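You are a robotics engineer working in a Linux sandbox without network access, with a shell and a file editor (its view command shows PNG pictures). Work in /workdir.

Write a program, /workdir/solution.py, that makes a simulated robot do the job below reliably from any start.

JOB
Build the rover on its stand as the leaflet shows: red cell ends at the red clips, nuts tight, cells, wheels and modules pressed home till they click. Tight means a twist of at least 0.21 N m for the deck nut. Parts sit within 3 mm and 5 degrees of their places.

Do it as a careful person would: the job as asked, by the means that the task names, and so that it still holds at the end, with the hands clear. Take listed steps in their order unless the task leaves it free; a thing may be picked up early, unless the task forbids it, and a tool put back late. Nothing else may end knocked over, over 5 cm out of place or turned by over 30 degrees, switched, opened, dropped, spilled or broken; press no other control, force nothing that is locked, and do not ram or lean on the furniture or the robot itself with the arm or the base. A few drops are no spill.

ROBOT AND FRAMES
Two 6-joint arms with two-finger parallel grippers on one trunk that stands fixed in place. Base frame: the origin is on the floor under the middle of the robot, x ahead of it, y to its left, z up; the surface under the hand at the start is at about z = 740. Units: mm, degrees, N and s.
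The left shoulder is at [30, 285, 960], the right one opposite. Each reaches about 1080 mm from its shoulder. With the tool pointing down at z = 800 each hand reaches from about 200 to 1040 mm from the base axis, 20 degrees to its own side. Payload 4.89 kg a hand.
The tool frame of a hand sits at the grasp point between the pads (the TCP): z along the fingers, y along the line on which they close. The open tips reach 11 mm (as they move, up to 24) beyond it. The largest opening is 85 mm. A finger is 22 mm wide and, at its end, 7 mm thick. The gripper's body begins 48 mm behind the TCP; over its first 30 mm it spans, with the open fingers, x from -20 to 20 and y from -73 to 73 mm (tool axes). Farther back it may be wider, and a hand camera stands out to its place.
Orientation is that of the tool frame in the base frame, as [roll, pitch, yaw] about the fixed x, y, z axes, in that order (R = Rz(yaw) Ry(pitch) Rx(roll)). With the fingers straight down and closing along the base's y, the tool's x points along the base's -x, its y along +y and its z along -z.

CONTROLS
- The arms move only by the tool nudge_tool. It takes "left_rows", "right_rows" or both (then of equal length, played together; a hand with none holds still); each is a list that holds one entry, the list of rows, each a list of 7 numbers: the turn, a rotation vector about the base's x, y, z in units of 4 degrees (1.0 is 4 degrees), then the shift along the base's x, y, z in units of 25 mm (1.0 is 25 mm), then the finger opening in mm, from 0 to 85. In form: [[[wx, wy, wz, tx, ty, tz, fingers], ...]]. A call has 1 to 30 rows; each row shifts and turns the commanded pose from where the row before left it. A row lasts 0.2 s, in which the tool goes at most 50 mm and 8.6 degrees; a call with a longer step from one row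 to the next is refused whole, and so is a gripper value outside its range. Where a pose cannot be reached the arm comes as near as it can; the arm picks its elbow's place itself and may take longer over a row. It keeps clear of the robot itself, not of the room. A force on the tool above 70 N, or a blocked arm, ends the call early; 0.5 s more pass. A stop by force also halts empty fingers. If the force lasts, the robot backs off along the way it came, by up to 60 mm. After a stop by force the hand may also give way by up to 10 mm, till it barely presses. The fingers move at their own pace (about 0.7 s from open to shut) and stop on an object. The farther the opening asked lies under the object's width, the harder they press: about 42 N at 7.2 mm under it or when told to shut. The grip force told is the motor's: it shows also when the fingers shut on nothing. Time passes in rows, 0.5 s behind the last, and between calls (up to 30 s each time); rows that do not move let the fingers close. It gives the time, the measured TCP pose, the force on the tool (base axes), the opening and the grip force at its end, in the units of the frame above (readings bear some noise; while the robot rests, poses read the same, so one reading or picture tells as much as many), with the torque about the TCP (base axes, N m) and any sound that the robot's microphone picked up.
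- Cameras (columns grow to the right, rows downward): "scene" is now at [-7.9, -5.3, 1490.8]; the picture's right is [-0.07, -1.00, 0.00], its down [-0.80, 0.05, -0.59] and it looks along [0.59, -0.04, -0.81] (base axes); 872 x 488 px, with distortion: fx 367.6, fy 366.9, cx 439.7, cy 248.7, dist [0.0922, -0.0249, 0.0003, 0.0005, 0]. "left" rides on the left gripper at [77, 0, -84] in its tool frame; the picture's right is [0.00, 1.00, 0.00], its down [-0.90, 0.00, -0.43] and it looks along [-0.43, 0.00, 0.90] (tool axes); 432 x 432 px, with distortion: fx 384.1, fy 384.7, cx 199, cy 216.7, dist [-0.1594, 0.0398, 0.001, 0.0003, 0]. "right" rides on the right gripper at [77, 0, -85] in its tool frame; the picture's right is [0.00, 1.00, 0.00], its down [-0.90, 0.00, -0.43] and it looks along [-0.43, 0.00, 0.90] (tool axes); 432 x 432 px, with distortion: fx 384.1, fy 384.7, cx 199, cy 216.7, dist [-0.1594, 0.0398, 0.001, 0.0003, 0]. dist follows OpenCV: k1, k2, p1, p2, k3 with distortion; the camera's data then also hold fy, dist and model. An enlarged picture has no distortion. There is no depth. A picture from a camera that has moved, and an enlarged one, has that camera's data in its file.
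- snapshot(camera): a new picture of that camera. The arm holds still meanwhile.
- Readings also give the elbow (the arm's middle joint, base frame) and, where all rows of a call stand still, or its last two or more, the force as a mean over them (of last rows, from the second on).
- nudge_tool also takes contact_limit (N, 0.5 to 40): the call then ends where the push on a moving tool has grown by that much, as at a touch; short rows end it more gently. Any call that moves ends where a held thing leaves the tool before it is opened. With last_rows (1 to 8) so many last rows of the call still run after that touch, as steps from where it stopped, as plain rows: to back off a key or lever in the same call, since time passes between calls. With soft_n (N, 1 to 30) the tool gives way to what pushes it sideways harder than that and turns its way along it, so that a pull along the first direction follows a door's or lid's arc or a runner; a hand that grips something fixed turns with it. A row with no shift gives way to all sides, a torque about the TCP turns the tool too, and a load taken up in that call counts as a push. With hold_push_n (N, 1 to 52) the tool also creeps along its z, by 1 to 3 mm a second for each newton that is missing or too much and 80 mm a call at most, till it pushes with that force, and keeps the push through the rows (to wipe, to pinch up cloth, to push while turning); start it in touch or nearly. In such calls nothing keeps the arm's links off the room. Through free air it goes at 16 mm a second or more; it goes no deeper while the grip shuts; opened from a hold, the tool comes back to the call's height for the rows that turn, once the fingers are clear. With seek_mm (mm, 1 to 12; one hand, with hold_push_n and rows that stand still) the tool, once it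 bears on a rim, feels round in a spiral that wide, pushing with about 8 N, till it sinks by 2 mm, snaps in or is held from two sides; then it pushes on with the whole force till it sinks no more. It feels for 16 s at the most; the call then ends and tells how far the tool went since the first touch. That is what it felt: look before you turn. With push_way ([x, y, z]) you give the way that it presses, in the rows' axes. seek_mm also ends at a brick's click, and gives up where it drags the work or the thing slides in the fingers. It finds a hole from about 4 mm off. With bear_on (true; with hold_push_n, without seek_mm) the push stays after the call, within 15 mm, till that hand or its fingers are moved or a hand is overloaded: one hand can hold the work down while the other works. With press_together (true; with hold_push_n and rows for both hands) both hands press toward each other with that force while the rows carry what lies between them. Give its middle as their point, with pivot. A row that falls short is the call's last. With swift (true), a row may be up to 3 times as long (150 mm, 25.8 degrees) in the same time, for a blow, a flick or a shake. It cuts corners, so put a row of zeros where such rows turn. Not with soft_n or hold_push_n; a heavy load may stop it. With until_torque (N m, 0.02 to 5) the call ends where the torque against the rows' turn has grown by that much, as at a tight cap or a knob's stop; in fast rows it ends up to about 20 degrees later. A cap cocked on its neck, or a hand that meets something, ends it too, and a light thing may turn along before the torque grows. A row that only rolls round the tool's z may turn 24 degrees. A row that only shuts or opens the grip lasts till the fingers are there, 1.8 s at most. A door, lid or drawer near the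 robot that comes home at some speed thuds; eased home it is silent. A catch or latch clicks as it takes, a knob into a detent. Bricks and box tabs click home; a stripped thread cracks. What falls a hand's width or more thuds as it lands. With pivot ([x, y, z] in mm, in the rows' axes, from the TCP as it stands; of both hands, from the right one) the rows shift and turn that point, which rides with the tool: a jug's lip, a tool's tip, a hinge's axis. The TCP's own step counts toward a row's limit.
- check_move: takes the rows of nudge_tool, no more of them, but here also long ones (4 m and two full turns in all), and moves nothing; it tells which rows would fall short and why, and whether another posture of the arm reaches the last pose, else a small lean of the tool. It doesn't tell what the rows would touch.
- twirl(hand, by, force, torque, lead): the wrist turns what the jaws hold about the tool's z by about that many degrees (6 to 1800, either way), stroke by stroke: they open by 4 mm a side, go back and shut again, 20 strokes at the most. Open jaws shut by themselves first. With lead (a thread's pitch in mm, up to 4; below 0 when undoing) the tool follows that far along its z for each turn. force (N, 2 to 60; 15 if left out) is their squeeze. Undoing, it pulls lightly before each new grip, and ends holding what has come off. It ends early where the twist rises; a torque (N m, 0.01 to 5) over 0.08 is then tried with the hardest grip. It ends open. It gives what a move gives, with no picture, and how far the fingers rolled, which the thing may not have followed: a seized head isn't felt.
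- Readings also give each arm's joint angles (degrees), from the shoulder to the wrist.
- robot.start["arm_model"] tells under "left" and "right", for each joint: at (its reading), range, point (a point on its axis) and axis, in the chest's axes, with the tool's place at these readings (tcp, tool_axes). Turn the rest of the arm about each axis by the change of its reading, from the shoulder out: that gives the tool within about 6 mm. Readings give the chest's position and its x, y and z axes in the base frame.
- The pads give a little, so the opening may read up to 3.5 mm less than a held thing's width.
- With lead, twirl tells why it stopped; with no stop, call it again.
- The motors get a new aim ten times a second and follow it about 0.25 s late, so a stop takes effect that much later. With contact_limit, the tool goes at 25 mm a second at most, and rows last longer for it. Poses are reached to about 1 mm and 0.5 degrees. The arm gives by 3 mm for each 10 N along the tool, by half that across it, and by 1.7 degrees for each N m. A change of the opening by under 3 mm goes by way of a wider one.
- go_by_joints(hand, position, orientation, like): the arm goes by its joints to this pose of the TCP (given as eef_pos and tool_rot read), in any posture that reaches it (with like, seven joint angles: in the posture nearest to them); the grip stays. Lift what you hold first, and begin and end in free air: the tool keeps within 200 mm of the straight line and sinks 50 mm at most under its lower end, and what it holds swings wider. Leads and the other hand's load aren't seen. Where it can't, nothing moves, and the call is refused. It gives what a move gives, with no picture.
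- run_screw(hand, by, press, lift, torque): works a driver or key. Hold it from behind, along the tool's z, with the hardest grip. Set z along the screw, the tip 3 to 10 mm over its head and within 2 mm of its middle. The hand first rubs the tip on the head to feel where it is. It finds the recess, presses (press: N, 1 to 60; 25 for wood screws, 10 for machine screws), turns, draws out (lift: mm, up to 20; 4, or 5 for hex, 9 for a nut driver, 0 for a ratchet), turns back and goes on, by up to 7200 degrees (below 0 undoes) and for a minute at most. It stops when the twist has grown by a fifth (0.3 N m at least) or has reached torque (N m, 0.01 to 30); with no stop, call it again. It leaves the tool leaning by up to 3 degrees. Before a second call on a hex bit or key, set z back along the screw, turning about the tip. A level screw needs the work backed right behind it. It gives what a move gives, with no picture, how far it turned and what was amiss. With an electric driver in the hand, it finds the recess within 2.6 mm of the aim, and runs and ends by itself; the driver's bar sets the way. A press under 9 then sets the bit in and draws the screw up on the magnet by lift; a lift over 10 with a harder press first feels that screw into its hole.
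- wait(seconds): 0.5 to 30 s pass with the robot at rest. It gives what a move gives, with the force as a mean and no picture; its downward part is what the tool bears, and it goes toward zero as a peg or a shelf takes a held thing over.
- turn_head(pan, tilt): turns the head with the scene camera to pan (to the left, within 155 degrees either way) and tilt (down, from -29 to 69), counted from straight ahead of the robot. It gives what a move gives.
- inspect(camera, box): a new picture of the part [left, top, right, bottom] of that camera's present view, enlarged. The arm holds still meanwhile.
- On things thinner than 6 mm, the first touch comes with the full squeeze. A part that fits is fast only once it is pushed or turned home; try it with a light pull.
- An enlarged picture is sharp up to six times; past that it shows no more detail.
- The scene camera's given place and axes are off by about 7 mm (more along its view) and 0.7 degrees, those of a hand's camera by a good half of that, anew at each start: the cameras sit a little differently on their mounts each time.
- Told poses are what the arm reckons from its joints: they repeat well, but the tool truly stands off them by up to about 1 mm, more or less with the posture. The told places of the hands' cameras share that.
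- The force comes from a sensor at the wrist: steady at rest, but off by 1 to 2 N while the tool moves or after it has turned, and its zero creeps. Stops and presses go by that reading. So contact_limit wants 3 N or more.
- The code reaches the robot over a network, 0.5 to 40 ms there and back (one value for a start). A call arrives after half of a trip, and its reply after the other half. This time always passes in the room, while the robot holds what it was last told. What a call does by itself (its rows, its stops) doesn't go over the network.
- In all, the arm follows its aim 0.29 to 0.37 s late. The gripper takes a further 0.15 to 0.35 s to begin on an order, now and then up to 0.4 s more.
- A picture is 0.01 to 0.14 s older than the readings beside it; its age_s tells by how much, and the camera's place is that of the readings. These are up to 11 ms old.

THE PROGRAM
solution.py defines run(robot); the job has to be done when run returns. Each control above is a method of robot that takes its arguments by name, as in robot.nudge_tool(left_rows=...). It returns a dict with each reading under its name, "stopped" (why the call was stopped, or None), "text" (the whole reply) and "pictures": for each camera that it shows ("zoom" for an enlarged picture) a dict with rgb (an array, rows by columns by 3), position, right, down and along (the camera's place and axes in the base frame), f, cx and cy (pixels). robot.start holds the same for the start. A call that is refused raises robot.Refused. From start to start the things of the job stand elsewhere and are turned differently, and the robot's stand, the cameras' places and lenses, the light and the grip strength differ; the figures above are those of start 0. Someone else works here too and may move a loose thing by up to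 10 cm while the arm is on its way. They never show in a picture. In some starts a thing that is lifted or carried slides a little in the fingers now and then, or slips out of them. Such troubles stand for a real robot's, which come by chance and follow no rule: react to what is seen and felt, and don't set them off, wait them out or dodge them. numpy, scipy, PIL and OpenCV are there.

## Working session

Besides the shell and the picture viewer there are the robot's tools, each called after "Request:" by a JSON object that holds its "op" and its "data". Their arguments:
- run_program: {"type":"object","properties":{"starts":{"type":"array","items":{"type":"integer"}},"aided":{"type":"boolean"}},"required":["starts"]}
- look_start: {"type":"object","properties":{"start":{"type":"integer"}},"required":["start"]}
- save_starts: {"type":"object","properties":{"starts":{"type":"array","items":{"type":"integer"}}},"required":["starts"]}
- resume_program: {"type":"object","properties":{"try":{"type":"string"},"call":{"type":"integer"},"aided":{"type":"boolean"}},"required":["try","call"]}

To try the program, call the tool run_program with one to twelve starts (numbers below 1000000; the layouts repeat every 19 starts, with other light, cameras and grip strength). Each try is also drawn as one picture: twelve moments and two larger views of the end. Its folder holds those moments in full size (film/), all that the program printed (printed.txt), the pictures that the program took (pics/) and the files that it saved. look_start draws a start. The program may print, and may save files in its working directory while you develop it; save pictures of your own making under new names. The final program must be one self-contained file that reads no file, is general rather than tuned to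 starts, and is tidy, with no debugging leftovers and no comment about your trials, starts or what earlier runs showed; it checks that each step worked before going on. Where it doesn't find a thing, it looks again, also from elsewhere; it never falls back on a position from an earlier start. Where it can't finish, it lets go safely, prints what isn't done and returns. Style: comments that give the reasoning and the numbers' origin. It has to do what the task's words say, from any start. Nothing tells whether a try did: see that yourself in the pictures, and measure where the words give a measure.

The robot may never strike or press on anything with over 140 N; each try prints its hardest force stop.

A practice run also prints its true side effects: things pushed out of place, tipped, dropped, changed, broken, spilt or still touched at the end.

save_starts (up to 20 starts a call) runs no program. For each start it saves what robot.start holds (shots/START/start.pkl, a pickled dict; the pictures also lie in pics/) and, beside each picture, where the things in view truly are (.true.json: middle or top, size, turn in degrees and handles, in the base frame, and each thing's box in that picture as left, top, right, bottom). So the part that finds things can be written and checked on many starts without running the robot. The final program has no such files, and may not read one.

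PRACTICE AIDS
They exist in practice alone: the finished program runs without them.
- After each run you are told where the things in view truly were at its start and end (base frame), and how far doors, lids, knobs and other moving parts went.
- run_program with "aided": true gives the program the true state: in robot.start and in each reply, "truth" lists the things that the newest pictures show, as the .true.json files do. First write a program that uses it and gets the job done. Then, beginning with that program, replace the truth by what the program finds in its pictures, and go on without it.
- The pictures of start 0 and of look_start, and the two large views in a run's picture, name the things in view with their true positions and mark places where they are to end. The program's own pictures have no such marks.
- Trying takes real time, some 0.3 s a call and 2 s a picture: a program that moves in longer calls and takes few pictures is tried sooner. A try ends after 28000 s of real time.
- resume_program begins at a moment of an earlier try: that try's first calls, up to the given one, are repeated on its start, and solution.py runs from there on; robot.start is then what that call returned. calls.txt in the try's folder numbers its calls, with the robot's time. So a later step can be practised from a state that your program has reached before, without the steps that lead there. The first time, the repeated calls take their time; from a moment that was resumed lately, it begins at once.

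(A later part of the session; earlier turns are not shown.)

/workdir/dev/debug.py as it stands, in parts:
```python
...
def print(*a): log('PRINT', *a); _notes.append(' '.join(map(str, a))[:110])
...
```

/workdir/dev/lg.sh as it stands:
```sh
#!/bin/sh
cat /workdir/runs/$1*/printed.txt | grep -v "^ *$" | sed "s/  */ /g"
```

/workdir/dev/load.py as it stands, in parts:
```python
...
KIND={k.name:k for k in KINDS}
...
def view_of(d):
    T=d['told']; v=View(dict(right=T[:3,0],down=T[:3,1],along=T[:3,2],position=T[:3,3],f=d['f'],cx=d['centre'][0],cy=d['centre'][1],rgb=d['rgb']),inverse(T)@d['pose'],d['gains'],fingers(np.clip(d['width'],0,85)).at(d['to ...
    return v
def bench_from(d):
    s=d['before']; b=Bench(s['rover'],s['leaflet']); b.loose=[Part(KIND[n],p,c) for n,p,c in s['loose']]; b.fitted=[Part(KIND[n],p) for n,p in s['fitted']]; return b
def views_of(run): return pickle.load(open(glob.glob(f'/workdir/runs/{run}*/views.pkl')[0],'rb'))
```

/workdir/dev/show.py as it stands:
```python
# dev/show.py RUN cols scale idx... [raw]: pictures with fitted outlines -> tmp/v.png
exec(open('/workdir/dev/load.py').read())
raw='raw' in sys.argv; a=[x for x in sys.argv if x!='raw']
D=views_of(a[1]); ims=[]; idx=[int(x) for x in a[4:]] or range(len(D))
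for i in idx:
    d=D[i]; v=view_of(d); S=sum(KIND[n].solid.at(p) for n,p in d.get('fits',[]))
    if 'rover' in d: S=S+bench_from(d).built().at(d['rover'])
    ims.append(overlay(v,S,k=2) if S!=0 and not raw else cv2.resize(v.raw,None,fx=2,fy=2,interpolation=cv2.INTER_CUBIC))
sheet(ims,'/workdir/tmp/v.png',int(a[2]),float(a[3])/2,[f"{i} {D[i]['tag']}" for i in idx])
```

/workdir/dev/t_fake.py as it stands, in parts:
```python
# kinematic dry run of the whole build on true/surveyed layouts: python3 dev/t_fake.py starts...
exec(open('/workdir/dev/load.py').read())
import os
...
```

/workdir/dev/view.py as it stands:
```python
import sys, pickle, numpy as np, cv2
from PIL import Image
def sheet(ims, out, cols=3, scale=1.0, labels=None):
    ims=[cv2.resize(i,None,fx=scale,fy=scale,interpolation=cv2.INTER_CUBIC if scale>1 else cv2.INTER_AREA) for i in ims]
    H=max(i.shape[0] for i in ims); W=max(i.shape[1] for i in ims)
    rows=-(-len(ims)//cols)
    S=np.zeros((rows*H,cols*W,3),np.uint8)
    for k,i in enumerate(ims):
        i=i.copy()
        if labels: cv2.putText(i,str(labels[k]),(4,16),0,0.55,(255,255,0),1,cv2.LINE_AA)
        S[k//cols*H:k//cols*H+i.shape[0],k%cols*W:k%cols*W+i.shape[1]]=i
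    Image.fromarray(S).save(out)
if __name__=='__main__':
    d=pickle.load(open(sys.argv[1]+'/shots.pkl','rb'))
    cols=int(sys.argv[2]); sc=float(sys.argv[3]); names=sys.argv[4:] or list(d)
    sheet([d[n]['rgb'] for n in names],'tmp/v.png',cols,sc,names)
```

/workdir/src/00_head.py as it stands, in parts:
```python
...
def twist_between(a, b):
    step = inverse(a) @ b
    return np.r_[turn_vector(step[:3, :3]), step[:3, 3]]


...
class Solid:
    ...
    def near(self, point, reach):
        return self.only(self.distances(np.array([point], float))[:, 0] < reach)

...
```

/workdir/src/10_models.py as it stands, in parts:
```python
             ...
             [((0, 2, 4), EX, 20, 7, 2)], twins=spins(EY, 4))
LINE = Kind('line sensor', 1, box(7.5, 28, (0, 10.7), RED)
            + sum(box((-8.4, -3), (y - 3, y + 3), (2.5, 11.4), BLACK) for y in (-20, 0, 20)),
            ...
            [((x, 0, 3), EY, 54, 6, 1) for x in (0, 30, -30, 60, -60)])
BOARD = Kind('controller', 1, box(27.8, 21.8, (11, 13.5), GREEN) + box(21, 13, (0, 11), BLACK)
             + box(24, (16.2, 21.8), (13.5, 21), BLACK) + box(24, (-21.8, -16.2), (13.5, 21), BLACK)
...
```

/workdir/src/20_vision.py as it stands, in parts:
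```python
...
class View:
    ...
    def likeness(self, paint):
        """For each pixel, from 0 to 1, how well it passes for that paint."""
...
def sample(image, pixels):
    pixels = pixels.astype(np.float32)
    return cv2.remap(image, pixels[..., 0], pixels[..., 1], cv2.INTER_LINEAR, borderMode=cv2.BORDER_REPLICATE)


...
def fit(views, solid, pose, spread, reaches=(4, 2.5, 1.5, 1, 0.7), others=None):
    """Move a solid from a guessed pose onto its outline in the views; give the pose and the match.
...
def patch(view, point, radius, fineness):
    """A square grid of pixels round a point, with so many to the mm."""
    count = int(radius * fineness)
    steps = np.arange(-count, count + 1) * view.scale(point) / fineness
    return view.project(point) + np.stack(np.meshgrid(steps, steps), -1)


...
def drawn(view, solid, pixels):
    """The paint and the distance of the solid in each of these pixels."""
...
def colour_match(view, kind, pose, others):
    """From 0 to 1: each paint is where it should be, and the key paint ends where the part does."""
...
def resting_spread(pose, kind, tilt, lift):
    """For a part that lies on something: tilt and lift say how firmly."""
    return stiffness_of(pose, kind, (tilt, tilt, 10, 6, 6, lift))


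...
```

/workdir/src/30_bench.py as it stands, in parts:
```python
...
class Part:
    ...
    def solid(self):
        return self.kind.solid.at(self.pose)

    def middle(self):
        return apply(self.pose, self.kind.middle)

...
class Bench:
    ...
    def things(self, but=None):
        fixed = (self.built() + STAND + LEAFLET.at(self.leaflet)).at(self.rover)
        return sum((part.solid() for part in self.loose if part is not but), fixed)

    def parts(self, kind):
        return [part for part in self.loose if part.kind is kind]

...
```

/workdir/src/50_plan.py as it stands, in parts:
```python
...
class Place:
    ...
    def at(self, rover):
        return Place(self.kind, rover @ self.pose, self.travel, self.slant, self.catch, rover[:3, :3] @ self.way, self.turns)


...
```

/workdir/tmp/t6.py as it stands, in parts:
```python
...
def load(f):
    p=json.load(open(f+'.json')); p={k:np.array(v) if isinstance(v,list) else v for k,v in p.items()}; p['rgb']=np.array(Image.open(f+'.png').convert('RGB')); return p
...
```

View /workdir/tmp/v.png

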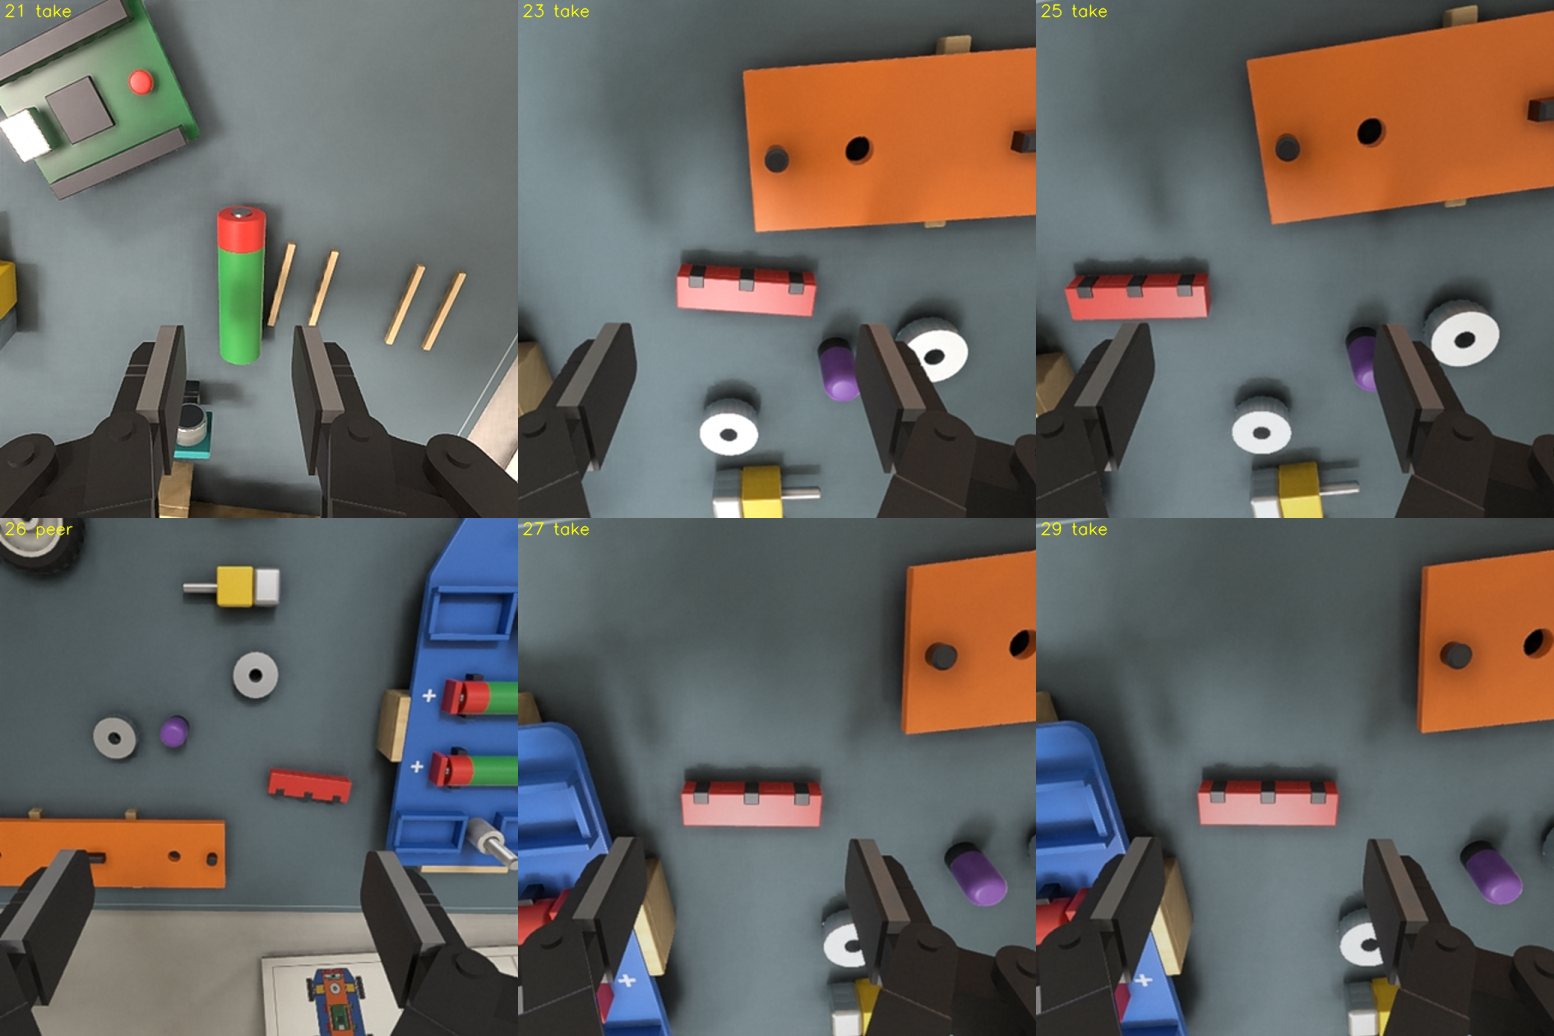

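```bash
cd /workdir && export OMP_NUM_THREADS=1 && cat > tmp/a.py <<'E'
exec(open('/workdir/dev/load.py').read())
D=views_of('010_start4')
for i,name in ((21,'controller'),(23,'line sensor'),(27,'line sensor')):
    d=D[i]; v=view_of(d); b=bench_from(d); k=KIND[name]; p=b.parts(k)[0]
    others=b.things(but=p).near(p.middle(),200)
    pose,edges=fit([v],k.solid,p.pose,resting_spread(p.pose,k,1,0.3),(5,4,3,2,1.5,1,.7),others)
    print(name,'edges',edges,'colour',colour_match(v,k,pose,others),'level',v.level, twist_between(p.pose,pose))
    px=patch(v,p.middle(),k.radius+5,1.5); paints,_=drawn(v,k.solid.at(pose),px)
    hsv=sample(v.hsv,px)
    for q in k.paints:
        m=paints==q
        print('  paint',q,m.sum(),'like',sample(v.likeness(q),px)[m].mean().round(2),'S',np.percentile(hsv[m][:,1],[10,30,50,70,90]),'V/l',np.percentile(hsv[m][:,2]/v.level,[10,30,50,70,90]), 'H',np.percentile(hsv[m][:,0],[10,50,90]))
E
python3 tmp/a.py
```

```text
controller edges 0.2969723140058448 colour 0.4067509821617308 level 0.5787863731384277 [ 0.    0.14  0.02 -0.45  0.53 -0.15]
  paint 1 124 like 0.82 S [0.35 0.45 0.52 0.59 0.66] V/l [1.04 1.29 1.53 1.58 1.59] H [  0.81   5.83 357.61]
  paint 4 3525 like 0.45 S [0.09 0.17 0.26 0.32 0.42] V/l [0.67 0.94 1.01 1.07 1.26] H [140.11 144.65 173.07]
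  paint 7 2472 like 0.3 S [0.06 0.06 0.07 0.07 0.16] V/l [0.52 0.8  0.89 0.97 1.07] H [144.26 237.37 242.58]
  paint 8 376 like 0.31 S [0.12 0.15 0.15 0.15 0.15] V/l [1.52 1.86 1.87 1.87 1.88] H [209.79 212.63 213.02]
line sensor edges 0.42303187684756915 colour 0.40387058235811835 level 0.5346518754959106 [-0.03  0.   -3.65  2.06 -0.89 -0.11]
  paint 1 1963 like 0.39 S [0.26 0.28 0.33 0.41 0.72] V/l [0.81 1.49 1.78 1.81 1.81] H [  2.28 352.79 356.54]
  paint 7 379 like 0.47 S [0.06 0.06 0.1  0.18 0.41] V/l [0.21 0.29 0.73 1.13 1.22] H [220.94 308.27 351.16]
line sensor edges 0.40556090583861143 colour 0.32649429062938334 level 0.4612984359264374 [ 0.01  0.    0.18 -0.27  0.31 -0.11]
  paint 1 1947 like 0.28 S [0.21 0.23 0.27 0.35 0.72] V/l [0.89 1.66 1.86 1.87 1.88] H [  2.17 350.67 355.37]
  paint 7 397 like 0.41 S [0.06 0.06 0.09 0.18 0.41] V/l [0.24 0.36 0.95 1.24 1.34] H [247.28 305.85 349.91]
```

```bash
cd /workdir && dev/lg.sh 010_start5 | cut -c1-230 | grep -v "calibrate\|plan \|measure .* True" | sed -n 1,400p | awk '/==== motor/{f=1} f' | head -150
```

```text
[298 813s c145] ==== motor
[319 862s c157] v26 sight motor w 19.8 score 0.58 load moved [ 0.42 -0.31 0.01] turned [-0.1 0.1 -0.1] rover [0.18 0.34 0.5 ]
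[325 880s c162] nudge cont=4 off [-0.2 0.24 9.25] F [-0.1 0. 0.5] w 19.8 TOUCH :: 
[334 940s c163] nudge hold=8 seek=4 off [ 0.2 -1.56 0.35] F [-0.7 -0.4 1.8] w 19.8 stopped in row 8 (right hand): it sank and bears again, or is held from two sides :: the right tool went since the first touch: [0.1, -1.6, -8.9] |
[335 948s c164] insert motor True off [ 0.2 -1.56 0.35]
[339 962s c167] v27 inspect motor True 0.61 [ 3.3 0.7 0.9 -0. -0.1 -0.7]
[339 962s c167] ==== motor
[357 1016s c176] v29 sight motor w 19.8 score 0.55 load moved [ 0.46 -0.11 0.24] turned [-0.1 1.3 -0.1] rover [ 0.01 0.07 -0.18]
[364 1042s c181] nudge cont=4 off [0.31 0.28 6.11] F [-0.5 -0.9 0. ] w 19.8 TOUCH :: 
[368 1073s c182] nudge hold=8 seek=4 off [-0.79 -1.62 0.31] F [-0.6 0.2 1. ] w 19.8 stopped in row 8 (right hand): it sank and bears again, or is held from two sides :: the right tool went since the first touch: [-0.8, -1.7, -5.7]
[369 1080s c183] insert motor True off [-0.79 -1.52 0.31]
[373 1093s c186] v30 inspect motor True 0.6 [ 2.1 -0.2 0.4 -0. -0.2 -0.5]
[373 1093s c186] ==== motor
[400 1171s c199] v32 sight motor w 19.8 score 0.64 load moved [-0.17 -0.14 -0.02] turned [ 0.1 -0.1 -0.1] rover [-0.11 -0.25 1.23]
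[408 1198s c204] nudge cont=4 off [ 0.14 -0.28 5.84] F [0.3 0. 0.6] w 19.8 TOUCH :: 
[412 1230s c205] nudge hold=8 seek=4 off [-0.36 1.22 0.34] F [ 2. -0.5 0.9] w 19.8 stopped in row 8 (right hand): it sank and bears again, or is held from two sides :: the right tool went since the first touch: [-0.5, 1.4, -5.4] |
[413 1238s c206] insert motor True off [-0.36 1.22 0.34]
[417 1252s c209] v33 inspect motor True 0.64 [ 3.1 -1.2 -1. -0.1 -0.1 -0.8]
[417 1252s c209] ==== motor
[436 1305s c221] v35 sight motor w 19.8 score 0.6 load moved [ 0.94 0.25 -0.02] turned [-0. -0.2 0. ] rover [ 0.38 0.12 -0.05]
[443 1322s c226] nudge cont=4 off [0.59 0.11 9.09] F [ 0.4 -0.4 0.2] w 19.8 TOUCH :: 
[455 1405s c227] nudge hold=8 seek=4 off [1.09 2.51 1.39] F [-1.7 -0.6 1.6] w 19.8 stopped in row 8 (right hand): it sank and bears again, or is held from two sides :: the right tool went since the first touch: [0.4, 2.4, -7.3] | 
[456 1411s c228] insert motor True off [0.99 2.51 1.39]
[466 1434s c233] v37 inspect motor False 0.59 [12. -0.9 -0.8 -0.5 -0.5 -0.1]
[466 1434s c233] PRINT motor: the motor does not sit right
[486 1488s c245] v39 sight motor w 19.8 score 0.61 load moved [-0.49 -0.37 0.14] turned [ 0. -0.8 0. ] rover [ 0.02 0.41 -0.24]
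[495 1521s c250] nudge cont=4 off [-0.16 -0.49 -0.57] F [ 1.1 -0.3 0.6] w 19.8 TOUCH :: 
[495 1521s c250] insert motor True off [-0.16 -0.49 -0.57]
[501 1541s c255] v41 inspect motor False 0.55 [ 2.1 -0.4 -0.5 -0.2 0.4 -2.6]
[501 1541s c255] PRINT motor: the motor does not sit right
[530 1615s c271] v43 sight motor w 19.8 score 0.52 load moved [ 0.26 -0.6 0.31] turned [-0.1 -1.4 0.4] rover [0.42 1.92 0.71]
[536 1635s c276] nudge cont=4 off [ 0.6 -0.56 10.79] F [0.1 0.3 0.3] w 19.8 TOUCH :: 
[547 1699s c277] nudge hold=8 seek=4 off [ 0.1 -0.66 6.59] F [-0.6 0.4 1.4] w 19.8 stopped in row 8 (left hand): it sank and bears again, or is held from two sides :: the left tool went since the first touch: [0.1, -0.5, -3.9] | 
[548 1707s c278] insert motor False off [-0. -0.76 6.59]
[550 1716s c280] v44 sight motor w 19.8 score 0.51 load moved [-0.23 -0.3 0.46] turned [-0. -2.4 0.2] rover [-0.01 0.18 -0.08]
[556 1741s c285] nudge cont=4 off [-0.12 -0.4 7.8 ] F [0.3 0.2 1. ] w 19.8 TOUCH :: 
[574 1889s c286] nudge hold=8 seek=4 off [-1.92 0.9 5.8 ] F [-0.7 -0.9 7.7] w 19.8 None :: the left tool went since the first touch: [-1.8, 1.4, -1.8]
[575 1897s c287] insert motor False off [-2.12 1.2 6. ]
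[576 1911s c289] v45 sight motor w 19.8 score 0.54 load moved [-2.03 0.29 1.92] turned [ -0.5 -10.7 0.6] rover [-0.24 -1.41 0.06]
[584 1943s c294] nudge cont=4 off [ 0. -0.12 8.82] F [-0.3 -0.8 0. ] w 19.8 TOUCH :: 
[590 1984s c295] nudge hold=8 seek=4 off [-0.5 0.38 0.62] F [ 0. -0.9 2.1] w 19.8 stopped in row 8 (left hand): it sank and bears again, or is held from two sides :: the left tool went since the first touch: [-0.6, 0.4, -8.0] | 
[591 1990s c296] insert motor True off [-0.5 0.38 0.72]
[594 2002s c299] v46 inspect motor True 0.55 [-1.3 0.2 -0.6 0.2 -0. -1.8]
[594 2002s c299] ==== deck
[621 2071s c312] v48 sight deck w 54.1 score 0.61 load moved [-0.24 -0.56 0.13] turned [-0.1 0. -0.2] rover [-0.24 -2.32 0.08]
[632 2108s c317] nudge cont=4 off [0.38 0.36 0.25] F [-0.7 -0.2 0.6] w 54.1 TOUCH :: 
[632 2108s c317] insert deck True off [0.38 0.36 0.25]
[635 2119s c320] v49 inspect deck True 0.75 [-0.1 -0.4 0.1 0.4 0.6 0.2]
[635 2119s c320] ==== nut
[654 2163s c332] v51 sight nut w 25.9 score 0.47 load moved [ 0.27 -0.43 0.01] turned [ 0.1 -0. 0. ] rover [0.15 0.06 0.27]
[663 2177s c337] nudge cont=4 off [-0.07 -0.16 7.61] F [0.6 0. 0.7] w 25.9 TOUCH :: 
[663 2177s c337] insert nut True off [-0.07 -0.16 7.61]
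[731 2442s c340] twirl by=1800 lead=1.25 torq=0.3 F [ 0.8 -4.2 -2.1] w 40.0 None :: fingers rolled: 1030.0 | strokes: 7
[795 2649s c341] twirl by=1800 lead=1.25 torq=0.3 F [ 0.9 -4.1 -1.9] w 39.0 None :: fingers rolled: 900.0 | strokes: 6
[832 2748s c342] twirl by=1800 lead=1.25 torq=0.3 F [0.5 0.6 1.2] w 39.0 the twist at the wrist rose to the torque asked for :: fingers rolled: 264.0 | strokes: 4 | stopped: 
[834 2755s c344] v52 inspect nut True 0.56 [ 0.8 -1. 0. 0.1 -0.2 -0.6]
[834 2755s c344] ==== nut
[853 2805s c356] v54 sight nut w 28.2 score 0.55 load moved [ 0.17 -0.61 0. ] turned [-0. -0.2 0. ] rover [0.25 0.04 0.18]
[861 2832s c361] nudge cont=4 off [-0.09 -0.47 7. ] F [ 0.5 0. -0.3] w 28.2 TOUCH :: 
[861 2832s c361] insert nut True off [-0.09 -0.47 7. ]
[929 3125s c364] twirl by=1800 lead=1.25 torq=0.3 F [ 0.6 -4.3 -2. ] w 41.6 None :: fingers rolled: 1030.0 | strokes: 7
[994 3361s c365] twirl by=1800 lead=1.25 torq=0.3 F [ 0.5 -3.5 -2. ] w 41.9 None :: fingers rolled: 900.0 | strokes: 6
[1029 3502s c366] twirl by=1800 lead=1.25 torq=0.3 F [ 0.3 1. -0.2] w 41.6 the twist at the wrist rose to the torque asked for :: fingers rolled: 201.0 | strokes: 4 | stopped: 
[1030 3507s c368] v55 inspect nut True 0.57 [ 0.7 -0.8 0. 0. -0.1 -0.8]
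[1030 3507s c368] ==== wheel
[1036 3518s c369] PRINT wheel: there is no free way for the left arm
[1062 3587s c384] v57 sight wheel w 56.0 score 0.31 load moved [ 0.73 -0.67 0.09] turned [ 0.1 -1.4 -0.2] rover [ 0.3 2.17 -1.35]
[1069 3609s c389] nudge cont=4 off [ 0.18 12.2 0.41] F [0.8 0.5 0.3] w 56.0 TOUCH :: 
[1072 3626s c390] nudge hold=9 off [-0.22 -0.2 0.91] F [0.4 5.6 0.8] w 56.0 None :: heard: snap
[1073 3636s c391] insert wheel True off [-0.12 -0.1 0.71]
[1076 3648s c393] ==== wheel
[1099 3734s c406] PRINT wheel: the rover is not where it was
[1112 3783s c411] nudge cont=4 F [-0.5 -0.1 -0.2] w 55.7 TOUCH :: 
[1162 3933s c445] v65 sight wheel w 55.7 score 0.52 load moved [0.32 0.18 0.32] turned [-0. -3.1 -0. ] rover [ 0.03 -0.21 0.63]
[1170 3957s c450] nudge cont=4 off [ 0.25 13.27 -0.02] F [ 0. -0.2 0. ] w 55.7 TOUCH :: 
[1172 3970s c451] nudge hold=9 off [-0.35 11.47 0.68] F [-3.2 9.9 4.3] w 55.7 None :: 
[1178 3998s c453] nudge hold=9 seek=4 off [-0.95 -1.03 1.98] F [-0.6 2.3 1.1] w 55.7 stopped in row 8 (left hand): it sank and bears again, or is held from two sides :: the left tool went since the first touch: [-0.6, -12.5, 1.3] 
[1179 4003s c454] insert wheel True off [-0.95 -0.93 2.08]
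[1182 4008s c456] ==== wheel
[1205 4057s c467] v67 sight wheel w 55.7 score 0.31 load moved [ 0.34 -0.1 0.01] turned [ 0.1 0.1 -0.2] rover [ 0.46 -1.31 2.99]
[1213 4079s c472] nudge cont=4 off [ -0.36 -12.74 0.22] F [-0.2 -0.9 1.2] w 55.7 TOUCH :: 
[1215 4090s c473] nudge hold=9 off [ 0.04 -11.14 1.02] F [ 1.1 -7.5 4.3] w 55.7 None :: 
[1220 4127s c475] nudge hold=9 seek=4 off [0.14 0.56 2.02] F [-0.7 -0.8 0.9] w 55.7 stopped in row 8 (right hand): it sank and bears again, or is held from two sides :: the right tool went since the first touch: [0.0, 0.9, 0.8] | 
[1221 4134s c476] insert wheel True off [0.04 0.46 2.02]
[1225 4146s c478] ==== wheel
[1250 4205s c491] v69 sight wheel w 56.0 score 0.52 load moved [ 0.97 -0.26 -0.08] turned [-0. 0.5 -0. ] rover [ 0.03 0.97 -1.39]
[1258 4225s c496] nudge cont=4 off [-0.06 0.52 -0.31] F [-1.2 -2.9 -0.1] w 56.0 None :: heard: snap
[1261 4232s c497] nudge hold=9 off [-0.56 1.02 0.19] F [-1.5 -7.1 -1. ] w 56.0 None :: 
[1262 4235s c498] insert wheel True off [-0.56 0.92 -0.01]
[1266 4241s c500] ==== controller
[1289 4273s c512] v71 sight controller w 44.2 score 0.43 load moved [-0.06 -0.61 -0.08] turned [-0.2 0.7 -0.4] rover [ 0.02 -0.06 -0.62]
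[1298 4290s c517] nudge cont=4 off [0.57 0.66 0.66] F [-0.7 0.5 0.2] w 44.2 TOUCH :: heard: snap | 
[1300 4298s c518] nudge hold=9 off [0.67 0.26 0.46] F [-1. 2.7 10.2] w 44.2 None :: 
[1301 4302s c519] insert controller True off [0.67 0.26 0.46]
[1305 4308s c521] ==== beacon
[1328 4344s c534] v73 sight beacon w 16.0 score 0.22 load moved [ 0.59 -0.29 0.02] turned [-0. -0.5 -0. ] rover [-0.3 -1.93 0.14]
[1336 4361s c539] nudge cont=4 off [0.34 0.29 0.14] F [ 0.1 -0.5 0.2] w 16.0 TOUCH :: heard: snap | 
[1339 4370s c540] nudge hold=9 off [0.44 0.39 0.14] F [-1.2 -1.5 9.4] w 16.0 None :: 
[1340 4373s c541] insert beacon True off [0.44 0.39 0.14]
[1344 4379s c543] ==== sonar
[1348 4386s c546] v74 measure sonar False 0.47 at [-94.6 89.6 -14. ] moved [0. 0. 0.] tipped 0.27
[1348 4386s c546] PRINT sonar: the sonar is not where it was
[1363 4403s c552] v75 search 0.3s sonar 0.46[-118 104 -15] MISSING []
[1377 4426s c560] v77 sight sonar w 13.1 score 0.43 load moved [-0.34 0.54 -0.03] turned [ 0.1 0.1 -0.4] rover [0.98 2.34 0.03]
[1385 4440s c565] nudge cont=4 off [-0.56 0.39 -0.08] F [1.4 1.8 2.6] w 12.8 None :: heard: snap
[1387 4447s c566] nudge hold=9 off [-0.46 0.39 -0.08] F [-1. 2.5 7.6] w 12.8 None :: 
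[1388 4451s c567] insert sonar True off [-0.46 0.29 -0.08]
[1392 4455s c569] PRINT The rover is built.
[1400 4465s c572] end
motor: the motor does not sit right
motor: the motor does not sit right
wheel: there is no free way for the left arm
wheel: the rover is not where it was
sonar: the sonar is not where it was
The rover is built.
```

```bash
cd /workdir && dev/lg.sh 010_start12 | cut -c1-230 | grep -v "calibrate\|measure .* True" | awk '/==== line/{f=1} f' | head -190
```

```text
[254 762s c115] ==== line sensor
[254 762s c115] plan line sensor 0.1s None
[254 762s c115] plan line sensor 0.1s None
[254 762s c115] plan line sensor 0.1s None
[254 762s c115] plan line sensor 0.1s None
[254 762s c115] plan line sensor 0.1s None
[254 762s c115] plan line sensor 0.1s None
[254 763s c115] plan line sensor 0.1s None
[264 778s c118] PRINT line sensor: there is no way to grasp the line sensor
[268 784s c121] plan line sensor 0.2s cost 3.5 right w56 o72 lean 0/0 yaw 0/0 mid [ 0. 0. 17.] slide [0. 0. 0.]
[270 788s c123] plan line sensor 0.1s cost 3.5 right w56 o72 lean 1/0 yaw 0/0 mid [ 0. 0. 17.] slide [0. 0. 0.]
[287 818s c133] v26 sight line sensor w 55.9 score 0.55 load moved [-0.38 -0.21 0.02] turned [-0.1 -0.4 0.2] rover [-0.02 -0.04 0.06]
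[295 842s c138] nudge cont=4 off [-0.09 -0.26 -0.35] F [-0.2 0.1 0.3] w 55.9 TOUCH :: heard: snap | 
[298 851s c139] nudge hold=9 off [-0.09 -0.26 -0.35] F [-1.8 -1.1 7.6] w 55.9 None :: 
[299 856s c140] insert line sensor True off [ 0.01 -0.16 -0.35]
[302 861s c142] ==== motor
[302 862s c142] plan motor 0.7s cost 7.8 left w20 o36 lean 0/0 yaw 90/90 mid [-8. 0. 23.] slide [0. 0. 0.]
[312 879s c145] plan motor 0.3s cost 6.6 left w20 o36 lean 2/0 yaw 90/90 mid [-8. 0. 24.] slide [0. 0. 0.]
[329 928s c155] v28 sight motor w 19.9 score 0.5 load moved [-0.06 0.02 0.03] turned [0. 0.1 0. ] rover [ 0.01 -0.47 -0.44]
[336 957s c160] nudge cont=4 off [ 0.46 -0.19 9.65] F [ 0.1 -0.4 0.1] w 19.9 TOUCH :: 
[340 985s c161] nudge hold=8 seek=4 off [0.66 0.31 0.55] F [ 0.1 -0.2 1. ] w 19.9 stopped in row 8 (left hand): it sank and bears again, or is held from two sides :: the left tool went since the first touch: [0.1, 0.4, -9.1] | 
[341 989s c162] insert motor True off [0.66 0.31 0.55]
[345 1001s c165] v29 inspect motor True 0.6 [ 3. 1. 1.2 0.1 -0.1 0.6]
[345 1001s c165] ==== motor
[345 1002s c165] plan motor 0.7s cost 6.2 left w20 o36 lean 2/0 yaw 89/90 mid [-8. 0. 24.] slide [0. 0. 0.]
[349 1013s c167] plan motor 0.4s cost 6.3 left w20 o36 lean 2/0 yaw 90/90 mid [-8. -0. 24.] slide [0. 0. 0.]
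[361 1055s c174] v31 sight motor w 19.9 score 0.6 load moved [0.06 0.63 0. ] turned [0. 0. 0.2] rover [ 0.15 0.19 -0.09]
[369 1083s c179] nudge cont=4 off [-0.48 0.23 9.1 ] F [0.2 0.4 1.1] w 19.9 TOUCH :: 
[371 1100s c180] nudge hold=8 seek=4 off [-0.28 -0.07 -0.2 ] F [-0.2 0.4 1.1] w 19.9 stopped in row 8 (left hand): it sank and bears again, or is held from two sides :: the left tool went since the first touch: [-0.1, -0.3, -9.1] 
[372 1107s c181] insert motor True off [-0.18 -0.17 -0.2 ]
[376 1120s c184] v32 inspect motor True 0.58 [ 3.1 -0.3 1.1 -0. -0.2 0.1]
[376 1120s c184] ==== motor
[376 1120s c184] plan motor 0.5s cost 7.5 right w20 o36 lean 0/0 yaw -90/-90 mid [-8. -0. 23.] slide [0. 0. 0.]
[386 1148s c187] plan motor 0.3s cost 6.2 right w20 o36 lean 1/0 yaw -90/-90 mid [-8. 0. 24.] slide [0. 0. 0.]
[405 1198s c197] v34 sight motor w 19.9 score 0.58 load moved [ 0.03 -0.05 0.05] turned [ 0.1 0.3 -0.1] rover [-0.19 -0.1 0.77]
[412 1219s c202] nudge cont=4 off [-0.13 0.3 9.31] F [-0.3 0.4 1. ] w 19.9 TOUCH :: 
[414 1237s c203] nudge hold=8 seek=4 off [-0.03 1. 0.11] F [0.5 0.4 1.2] w 19.9 stopped in row 8 (right hand): it sank and bears again, or is held from two sides :: the right tool went since the first touch: [0.0, 0.6, -9.1] | 
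[416 1244s c204] insert motor True off [-0.03 0.9 0.11]
[419 1255s c207] v35 inspect motor True 0.59 [ 2.6 -0.5 -1.2 -0. -0.2 -0.1]
[419 1255s c207] ==== motor
[419 1255s c207] plan motor 0.3s cost 5.9 right w20 o36 lean 2/0 yaw -89/-90 mid [-8. -0. 24.] slide [0. 0. 0.]
[422 1264s c209] plan motor 0.3s cost 5.9 right w20 o36 lean 2/0 yaw -90/-90 mid [-8. 0. 24.] slide [0. 0. 0.]
[437 1306s c218] v37 sight motor w 19.9 score 0.54 load moved [ 0.2 -0.34 0.17] turned [-0. 0.8 -0. ] rover [ 0.24 -0.08 -0.08]
[445 1330s c223] nudge cont=4 off [-0.26 0.02 6.04] F [-0.4 0.2 0.7] w 19.9 TOUCH :: 
[448 1349s c224] nudge hold=8 seek=4 off [0.24 0.72 0.14] F [-0.5 -0.3 0.9] w 19.9 stopped in row 8 (right hand): it sank and bears again, or is held from two sides :: the right tool went since the first touch: [0.4, 0.5, -5.6] | 
[449 1356s c225] insert motor True off [0.34 0.72 0.14]
[453 1365s c228] v38 inspect motor True 0.58 [ 2.4 -0.2 -1. -0. -0.1 -0.1]
[453 1365s c228] ==== deck
[453 1365s c228] plan deck 0.5s cost 4.5 right w54 o70 lean 1/0 yaw 90/0 mid [ 0. 0. 11.] slide [0. 0. 0.]
[461 1386s c231] plan deck 0.4s cost 4.6 right w54 o70 lean 0/0 yaw 90/0 mid [ 0. 0. 11.] slide [0. 0. 0.]
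[478 1433s c239] v40 sight deck w 54.0 score 0.59 load moved [ 0.66 -0.37 0.43] turned [ 0.2 -0.1 0.1] rover [ 0.1 -0.73 -0.18]
[488 1467s c244] insert deck True off [-0.1 0.07 0.56]
[492 1479s c247] v41 inspect deck True 0.68 [-0.3 -0.4 0.5 0.3 0.1 0.6]
[492 1479s c247] ==== nut
[492 1479s c247] plan nut 0.2s cost 4.2 right w28 o44 lean 0/0 yaw 0/0 mid [ 0. 0. 22.] slide [0. 0. 0.]
[497 1489s c249] plan nut 0.1s cost 4.9 right w28 o44 lean 0/0 yaw 0/0 mid [ 0. 0. 22.] slide [0. 0. 0.]
[508 1526s c256] v43 sight nut w 27.6 score 0.42 load moved [ 0.73 -0.73 0.02] turned [-0. 0.3 0. ] rover [-0.03 -0.1 0.08]
[517 1555s c261] nudge cont=4 off [-0.32 0.13 7.72] F [0.3 0.1 1.1] w 27.6 TOUCH :: 
[517 1555s c261] insert nut True off [-0.32 0.13 7.72]
[586 1852s c264] twirl by=1800 lead=1.25 torq=0.3 F [ 0.5 -5.1 -0.7] w 41.5 None :: fingers rolled: 1030.0 | strokes: 7
[652 2118s c265] twirl by=1800 lead=1.25 torq=0.3 F [ 0.4 -4.4 -0.2] w 41.3 None :: fingers rolled: 900.0 | strokes: 6
[689 2226s c266] twirl by=1800 lead=1.25 torq=0.3 F [-0.7 0.5 -0.1] w 40.1 the twist at the wrist rose to the torque asked for :: fingers rolled: 268.0 | strokes: 4 | stopped: 
[691 2233s c268] v44 inspect nut True 0.55 [ 0.5 -1.9 0. -0.1 -0.3 0.1]
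[691 2233s c268] ==== nut
[691 2233s c268] plan nut 0.1s cost 3.8 right w28 o44 lean 0/0 yaw 0/-1 mid [ 0. 0. 22.] slide [0. 0. 0.]
[694 2241s c270] plan nut 0.1s cost 3.8 right w28 o44 lean 0/0 yaw 0/-1 mid [ 0. -0. 22.] slide [0. 0. 0.]
[710 2290s c280] v46 sight nut w 28.1 score 0.51 load moved [-0.42 0. -0.02] turned [ 0.1 -0.5 -0. ] rover [-0.09 0.1 -0.43]
[719 2333s c285] nudge cont=4 off [-0.19 -0.05 6.98] F [-0.2 -0.6 1. ] w 28.1 TOUCH :: 
[719 2333s c285] insert nut True off [-0.19 -0.05 6.98]
[788 2594s c288] twirl by=1800 lead=1.25 torq=0.3 F [ 0.3 -5.6 -0.6] w 42.0 None :: fingers rolled: 1020.0 | strokes: 7
[853 2787s c289] twirl by=1800 lead=1.25 torq=0.3 F [ 0.3 -5.6 -1. ] w 41.5 None :: fingers rolled: 900.0 | strokes: 6
[891 2961s c290] twirl by=1800 lead=1.25 torq=0.3 F [-0.1 -0.6 -0.1] w 41.3 the twist at the wrist rose to the torque asked for :: fingers rolled: 273.0 | strokes: 4 | stopped: 
[893 2969s c292] v47 inspect nut True 0.52 [-0.5 -1.9 0. -0.1 0. -0.5]
[893 2969s c292] ==== wheel
[893 2969s c292] plan wheel 0.2s cost 17.0 left w56 o72 lean 45/47 yaw -30/-76 mid [-6. 0. 15.] slide [0. 0. 0.]
[903 2995s c296] plan wheel 0.1s cost 16.8 left w56 o72 lean 45/47 yaw -15/-76 mid [-6. 0. 15.] slide [0. 0. 0.]
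[908 3007s c300] plan wheel 0.1s cost 16.2 left w56 o72 lean 44/47 yaw -15/-76 mid [-6. 0. 15.] slide [0. 0. 0.]
[921 3056s c306] PRINT wheel: the rover is not where it was
[935 3093s c311] nudge cont=4 F [-0.7 0. 0.8] w 55.9 TOUCH :: 
[938 3105s c314] plan wheel 0.1s cost 16.2 left w56 o72 lean 45/47 yaw 0/-76 mid [-6. 0. 15.] slide [0. 0. 0.]
[943 3116s c318] plan wheel 0.1s cost 16.2 left w56 o72 lean 45/47 yaw 0/-76 mid [-6. -0. 15.] slide [0. 0. 0.]
[961 3164s c328] v53 sight wheel w 55.7 score 0.55 load moved [-0.54 -0.53 -0.18] turned [-0. 1.1 -0. ] rover [ 0.02 -0.39 -1.03]
[969 3185s c333] nudge cont=4 off [ 0.53 12.19 0.34] F [0.7 0.8 0.5] w 55.7 TOUCH :: 
[971 3197s c334] nudge hold=9 off [0.43 4.09 0.14] F [1.8 2.2 3.1] w 55.7 None :: 
[974 3216s c336] nudge hold=9 seek=4 off [0.73 0.09 0.94] F [0.3 1.6 0.3] w 55.7 stopped in row 8 (left hand): it sank and bears again, or is held from two sides :: the left tool went since the first touch: [0.1, -0.9, 0.8] | hear
[976 3222s c337] insert wheel True off [0.73 0.09 0.94]
[979 3229s c339] ==== wheel
[979 3229s c339] plan wheel 0.2s cost 18.9 left w56 o72 lean 44/45 yaw 30/89 mid [ 6. -0. 17.] slide [0. 0. 0.]
[979 3231s c339] PRINT wheel: there is no free way for the left arm
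[986 3243s c342] plan wheel 0.3s cost 18.9 left w56 o72 lean 44/45 yaw 60/89 mid [ 6. 0. 17.] slide [0. 0. 0.]
[994 3261s c345] plan wheel 0.2s cost 19.2 left w56 o72 lean 45/45 yaw 60/89 mid [ 6. -0. 17.] slide [0. 0. 0.]
[1012 3303s c355] v55 sight wheel w 55.9 score 0.39 load moved [-0.06 0.43 0.05] turned [-0. -0.5 0.1] rover [-0.08 0.65 0.09]
[1020 3324s c360] nudge cont=4 off [ 0.06 10.81 0.46] F [ 0.2 0. -0.2] w 55.9 TOUCH :: 
[1022 3337s c361] nudge hold=9 off [-0.44 2.91 0.26] F [0.3 2. 2.9] w 55.9 None :: 
[1025 3356s c363] nudge hold=9 seek=4 off [-0.54 -0.99 1.06] F [-0.9 0.9 0.3] w 55.9 stopped in row 8 (left hand): it sank and bears again, or is held from two sides :: the left tool went since the first touch: [-0.3, -0.9, 0.6] |
[1026 3362s c364] insert wheel True off [-0.44 -0.89 1.06]
[1030 3372s c366] ==== wheel
[1030 3372s c366] plan wheel 0.1s cost 15.9 right w56 o72 lean 45/45 yaw -15/89 mid [-6. 0. 15.] slide [0. 0. 0.]
[1040 3390s c370] plan wheel 0.1s cost 15.1 right w56 o72 lean 44/45 yaw -15/89 mid [-6. -0. 15.] slide [0. 0. 0.]
[1059 3442s c380] PRINT wheel: the rover is not where it was
[1073 3480s c385] nudge cont=4 F [0.4 0. 0.8] w 55.9 TOUCH :: 
[1077 3489s c388] plan wheel 0.1s cost 15.1 right w56 o72 lean 44/45 yaw -45/89 mid [-6. 0. 15.] slide [0. 0. 0.]
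[1082 3501s c392] plan wheel 0.1s cost 15.0 right w56 o72 lean 43/45 yaw -45/89 mid [-6. 0. 15.] slide [0. 0. 0.]
[1102 3554s c402] v60 sight wheel w 55.9 score 0.49 load moved [0.45 0.07 0.22] turned [-0. -2.3 -0.1] rover [ 0.31 0.79 -0.29]
[1114 3604s c408] nudge hold=9 off [0.29 3.2 0.79] F [ 0.6 -8.5 1.7] w 55.9 None :: heard: snap
[1115 3613s c409] insert wheel True off [0.39 3.1 0.59]
[1119 3631s c411] ==== wheel
[1119 3631s c411] plan wheel 0.2s cost 18.9 right w56 o72 lean 45/45 yaw 60/-91 mid [ 6. -0. 17.] slide [0. 0. 0.]
[1124 3646s c414] plan wheel 0.2s cost 19.1 right w56 o72 lean 46/45 yaw 60/-91 mid [ 6. -0. 17.] slide [0. 0. 0.]
[1142 3717s c424] v62 sight wheel w 55.9 score 0.3 load moved [-0.57 -0.38 0.08] turned [-0.3 0. 0.5] rover [ 1.45 -0.51 2.06]
[1150 3745s c429] nudge cont=4 off [ -0.21 -12.77 0.21] F [ 0.3 0. -0.1] w 55.9 TOUCH :: 
[1152 3760s c430] nudge hold=9 off [ -0.61 -11.97 -0.09] F [-2.3 -9.3 1.4] w 55.9 None :: 
[1171 3893s c432] nudge hold=9 seek=4 off [ -2.01 -10.07 0.61] F [-1. -6.5 -1. ] w 55.9 None :: the right tool went since the first touch: [-1.5, 1.8, 0.6]
[1174 3919s c434] nudge hold=14 off [-1.51 -7.47 0.61] F [ -0.8 -11.4 -0.9] w 55.9 None :: 
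[1175 3927s c435] insert wheel False off [-1.51 -7.77 0.21]
[1177 3938s c437] v63 sight wheel w 55.9 score 0.22 load moved [ 0.23 -0.5 0.06] turned [-0.2 2.9 0.2] rover [-1.56 0.37 3.56]
[1184 3956s c442] nudge cont=4 off [ 0.51 -13.42 0.33] F [ 0.2 -0.3 -0.5] w 55.9 TOUCH :: 
[1187 3972s c443] nudge hold=9 off [ 0.71 -13.02 0.53] F [-0.8 -9.7 -0.5] w 55.9 None :: 
[1199 4029s c445] nudge hold=9 seek=4 off [-0.19 1.98 3.63] F [ 0. -1.6 -0.5] w 55.9 stopped in row 8 (right hand): it sank and bears again, or is held from two sides :: the right tool went since the first touch: [-0.9, 15.3, 3.0]
[1200 4033s c446] insert wheel True off [-0.09 1.88 3.53]
[1204 4041s c448] ==== controller
[1204 4042s c448] plan controller 0.1s cost 6.0 left w44 o60 lean 0/0 yaw -9/179 mid [ 0. 0. 18.] slide [0. 0. 0.]
[1212 4068s c451] plan controller 0.1s cost 5.3 left w44 o60 lean 1/0 yaw -9/179 mid [ 0. 0. 18.] slide [0. 0. 0.]
[1233 4125s c461] PRINT controller: the controller is not seen in the fingers
[1249 4171s c466] nudge cont=4 F [ 0.3 -0.1 0.6] w 43.9 TOUCH :: 
[1253 4182s c469] plan controller 0.3s cost 6.7 left w56 o72 lean 0/0 yaw 81/-91 mid [ 0. 0. 16.] slide [0. 0. 0.]
[1257 4190s c471] plan controller 0.1s cost 6.7 left w56 o72 lean 0/0 yaw 80/-91 mid [ 0. 0. 16.] slide [0. 0. 0.]
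[1276 4232s c481] v68 sight controller w 55.9 score 0.42 load moved [-1.24 -0.74 -0.98] turned [-0.1 -0.3 -0.1] rover [-0.27 0.04 0.15]
[1289 4253s c486] nudge cont=4 off [0.26 0.66 1.19] F [ 0.4 0.6 -1.8] w 55.9 TOUCH :: heard: snap | 
[1291 4260s c487] nudge hold=9 off [0.26 0.46 1.09] F [-2.4 2.8 10.2] w 55.9 None :: 
[1292 4264s c488] insert controller True off [0.26 0.46 1.09]
[1297 4270s c490] ==== beacon
[1297 4270s c490] plan beacon 0.1s cost 3.9 right w16 o32 lean 0/0 yaw 0/-1 mid [ 0. -0. 17.] slide [0. 0. 0.]
[1306 4281s c493] plan beacon 0.0s cost 3.3 right w16 o32 lean 0/0 yaw 0/-1 mid [ 0. 0. 17.] slide [0. 0. 0.]
[1321 4307s c503] v70 sight beacon w 16.1 score 0.22 load moved [ 0.59 -0.43 0.02] turned [-0.1 -0.4 -0. ] rover [-0.05 -0.39 0.31]
[1329 4322s c508] nudge cont=4 off [-0.31 0.22 6.02] F [-0.5 1.2 -0.2] w 16.1 TOUCH :: 
[1331 4330s c509] nudge hold=9 off [-0.11 0.72 0.32] F [-4.9 1.9 8.6] w 16.1 None :: heard: snap
[1332 4335s c510] insert beacon True off [-0.11 0.72 0.32]
[1336 4342s c512] ==== sonar
[1336 4342s c512] plan sonar 0.1s cost 5.1 right w46 o62 lean 1/0 yaw 94/-1 mid [ 3. 0. 20.] slide [0. 0. 0.]
[1341 4350s c515] plan sonar 0.1s cost 5.2 right w46 o62 lean 0/0 yaw 95/-1 mid [ 3. -0. 20.] slide [0. 0. 0.]
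[1358 4375s c525] v72 sight sonar w 46.1 score 0.47 load moved [ 0.27 -0.03 0.02] turned [-0.1 -1.4 0.2] rover [-0.06 0.31 -0.48]
[1367 4391s c530] nudge cont=4 off [-0.11 -0.05 -0.27] F [-1. -0.6 -0.7] w 46.1 TOUCH :: heard: snap | 
[1369 4401s c531] nudge hold=9 off [-0.11 -0.05 -0.27] F [-2.7 -1.4 7.4] w 46.1 None :: 
[1370 4406s c532] insert sonar True off [-0.31 -0.05 -0.27]
[1375 4414s c534] PRINT The rover is built.
[1381 4423s c537] end
line sensor: there is no way to grasp the line sensor
wheel: the rover is not where it was
wheel: there is no free way for the left arm
wheel: the rover is not where it was
controller: the controller is not seen in the fingers
The rover is built.
```

```bash
cd /workdir && dev/lg.sh 010_start6 | cut -c1-230 | grep -v "calibrate\|measure .* True" | awk '/==== motor/{f=1} /==== deck/{f=0} f' | head -60
```

```text
[281 771s c138] ==== motor
[281 771s c138] plan motor 0.4s cost 6.0 left w20 o36 lean 0/0 yaw 89/90 mid [-8. 0. 24.] slide [0. 0. 0.]
[287 781s c142] plan motor 0.2s cost 6.1 left w20 o36 lean 1/0 yaw 90/90 mid [-8. 0. 24.] slide [0. 0. 0.]
[300 807s c149] v26 sight motor w 20.0 score 0.57 load moved [0.01 0.55 0.1 ] turned [0.1 0.5 0.1] rover [0.03 0.18 0.46]
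[307 821s c154] nudge cont=4 off [-0.03 0.41 6.08] F [-0.1 -0.3 0.9] w 20.0 TOUCH :: 
[311 841s c155] nudge hold=8 seek=4 off [-0.23 -1.29 0.48] F [0.6 0.4 1.2] w 20.0 stopped in row 8 (left hand): it sank and bears again, or is held from two sides :: the left tool went since the first touch: [-0.2, -1.5, -5.6] | 
[312 846s c156] insert motor True off [-0.23 -1.19 0.58]
[315 854s c159] v27 inspect motor True 0.6 [ 3.2 0.1 1.1 -0. -0.1 -0.4]
[315 854s c159] ==== motor
[315 854s c159] plan motor 0.4s cost 5.7 left w20 o36 lean 1/0 yaw 90/90 mid [-8. -0. 24.] slide [0. 0. 0.]
[319 864s c161] plan motor 0.5s cost 5.7 left w20 o36 lean 1/0 yaw 90/90 mid [-8. -0. 24.] slide [0. 0. 0.]
[336 899s c171] v29 sight motor w 20.0 score 0.51 load moved [ 0.42 -0.91 0.06] turned [-0.1 0.3 -0.2] rover [0.32 0.38 0.35]
[342 925s c176] nudge cont=4 off [ 0.21 -0.22 9.19] F [ 0.2 -0.1 0.7] w 20.0 TOUCH :: 
[346 955s c177] nudge hold=8 seek=4 off [ 0.81 -1.02 -0.11] F [0.7 0.5 1.4] w 20.0 stopped in row 8 (left hand): it sank and bears again, or is held from two sides :: the left tool went since the first touch: [0.6, -0.7, -9.0] | 
[347 963s c178] insert motor True off [ 0.81 -0.92 -0.01]
[350 976s c181] v30 inspect motor True 0.55 [ 2.5 -1.3 0.1 -0.2 -0.2 -0.2]
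[350 976s c181] ==== motor
[350 976s c181] plan motor 0.7s cost 7.9 left w20 o36 lean 0/0 yaw 89/90 mid [ 8. 0. 23.] slide [0. 0. 0.]
[354 988s c183] plan motor 0.3s cost 8.0 left w20 o36 lean 2/0 yaw 90/90 mid [ 8. 0. 23.] slide [0. 0. 0.]
[371 1035s c193] v32 sight motor w 20.0 score 0.57 load moved [-0.74 0.61 0.02] turned [-0. 0.1 0.2] rover [-0.06 -0.14 -0.18]
[379 1068s c198] insert motor True off [ 0.4 -0.23 0.96]
[382 1084s c201] v33 inspect motor True 0.55 [ 2.7 0.6 -0.9 -0.3 0.4 -1.6]
[382 1084s c201] ==== motor
[382 1085s c201] plan motor 0.9s cost 7.6 left w20 o36 lean 2/0 yaw -89/-89 mid [-8. 0. 23.] slide [0. 0. 0.]
[390 1104s c203] plan motor 0.2s cost 7.8 left w20 o36 lean 1/0 yaw -90/-89 mid [-8. -0. 23.] slide [0. 0. 0.]
[404 1151s c213] v35 sight motor w 20.0 score 0.58 load moved [ 0.66 -0.25 0.11] turned [-0.1 0.5 -0.1] rover [0. 0.27 0.45]
[411 1171s c218] nudge cont=4 off [ 0.91 -0.15 8.94] F [0.1 0.3 1.1] w 20.0 TOUCH :: 
[419 1218s c219] nudge hold=8 seek=4 off [-0.69 2.65 -0.26] F [ 0.6 -0.2 0.8] w 20.0 stopped in row 8 (left hand): it sank and bears again, or is held from two sides :: the left tool went since the first touch: [-1.3, 2.8, -9.0] |
[420 1224s c220] insert motor True off [-0.69 2.65 -0.26]
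[423 1237s c223] v36 inspect motor True 0.59 [ 2.2 0.8 -0.5 0.2 -0.3 -0.8]
```

```bash
cd /workdir && export OMP_NUM_THREADS=1 && python3 dev/show.py 010_start12 2 1.9 28 29 37 38
```

```text
(no output)
```

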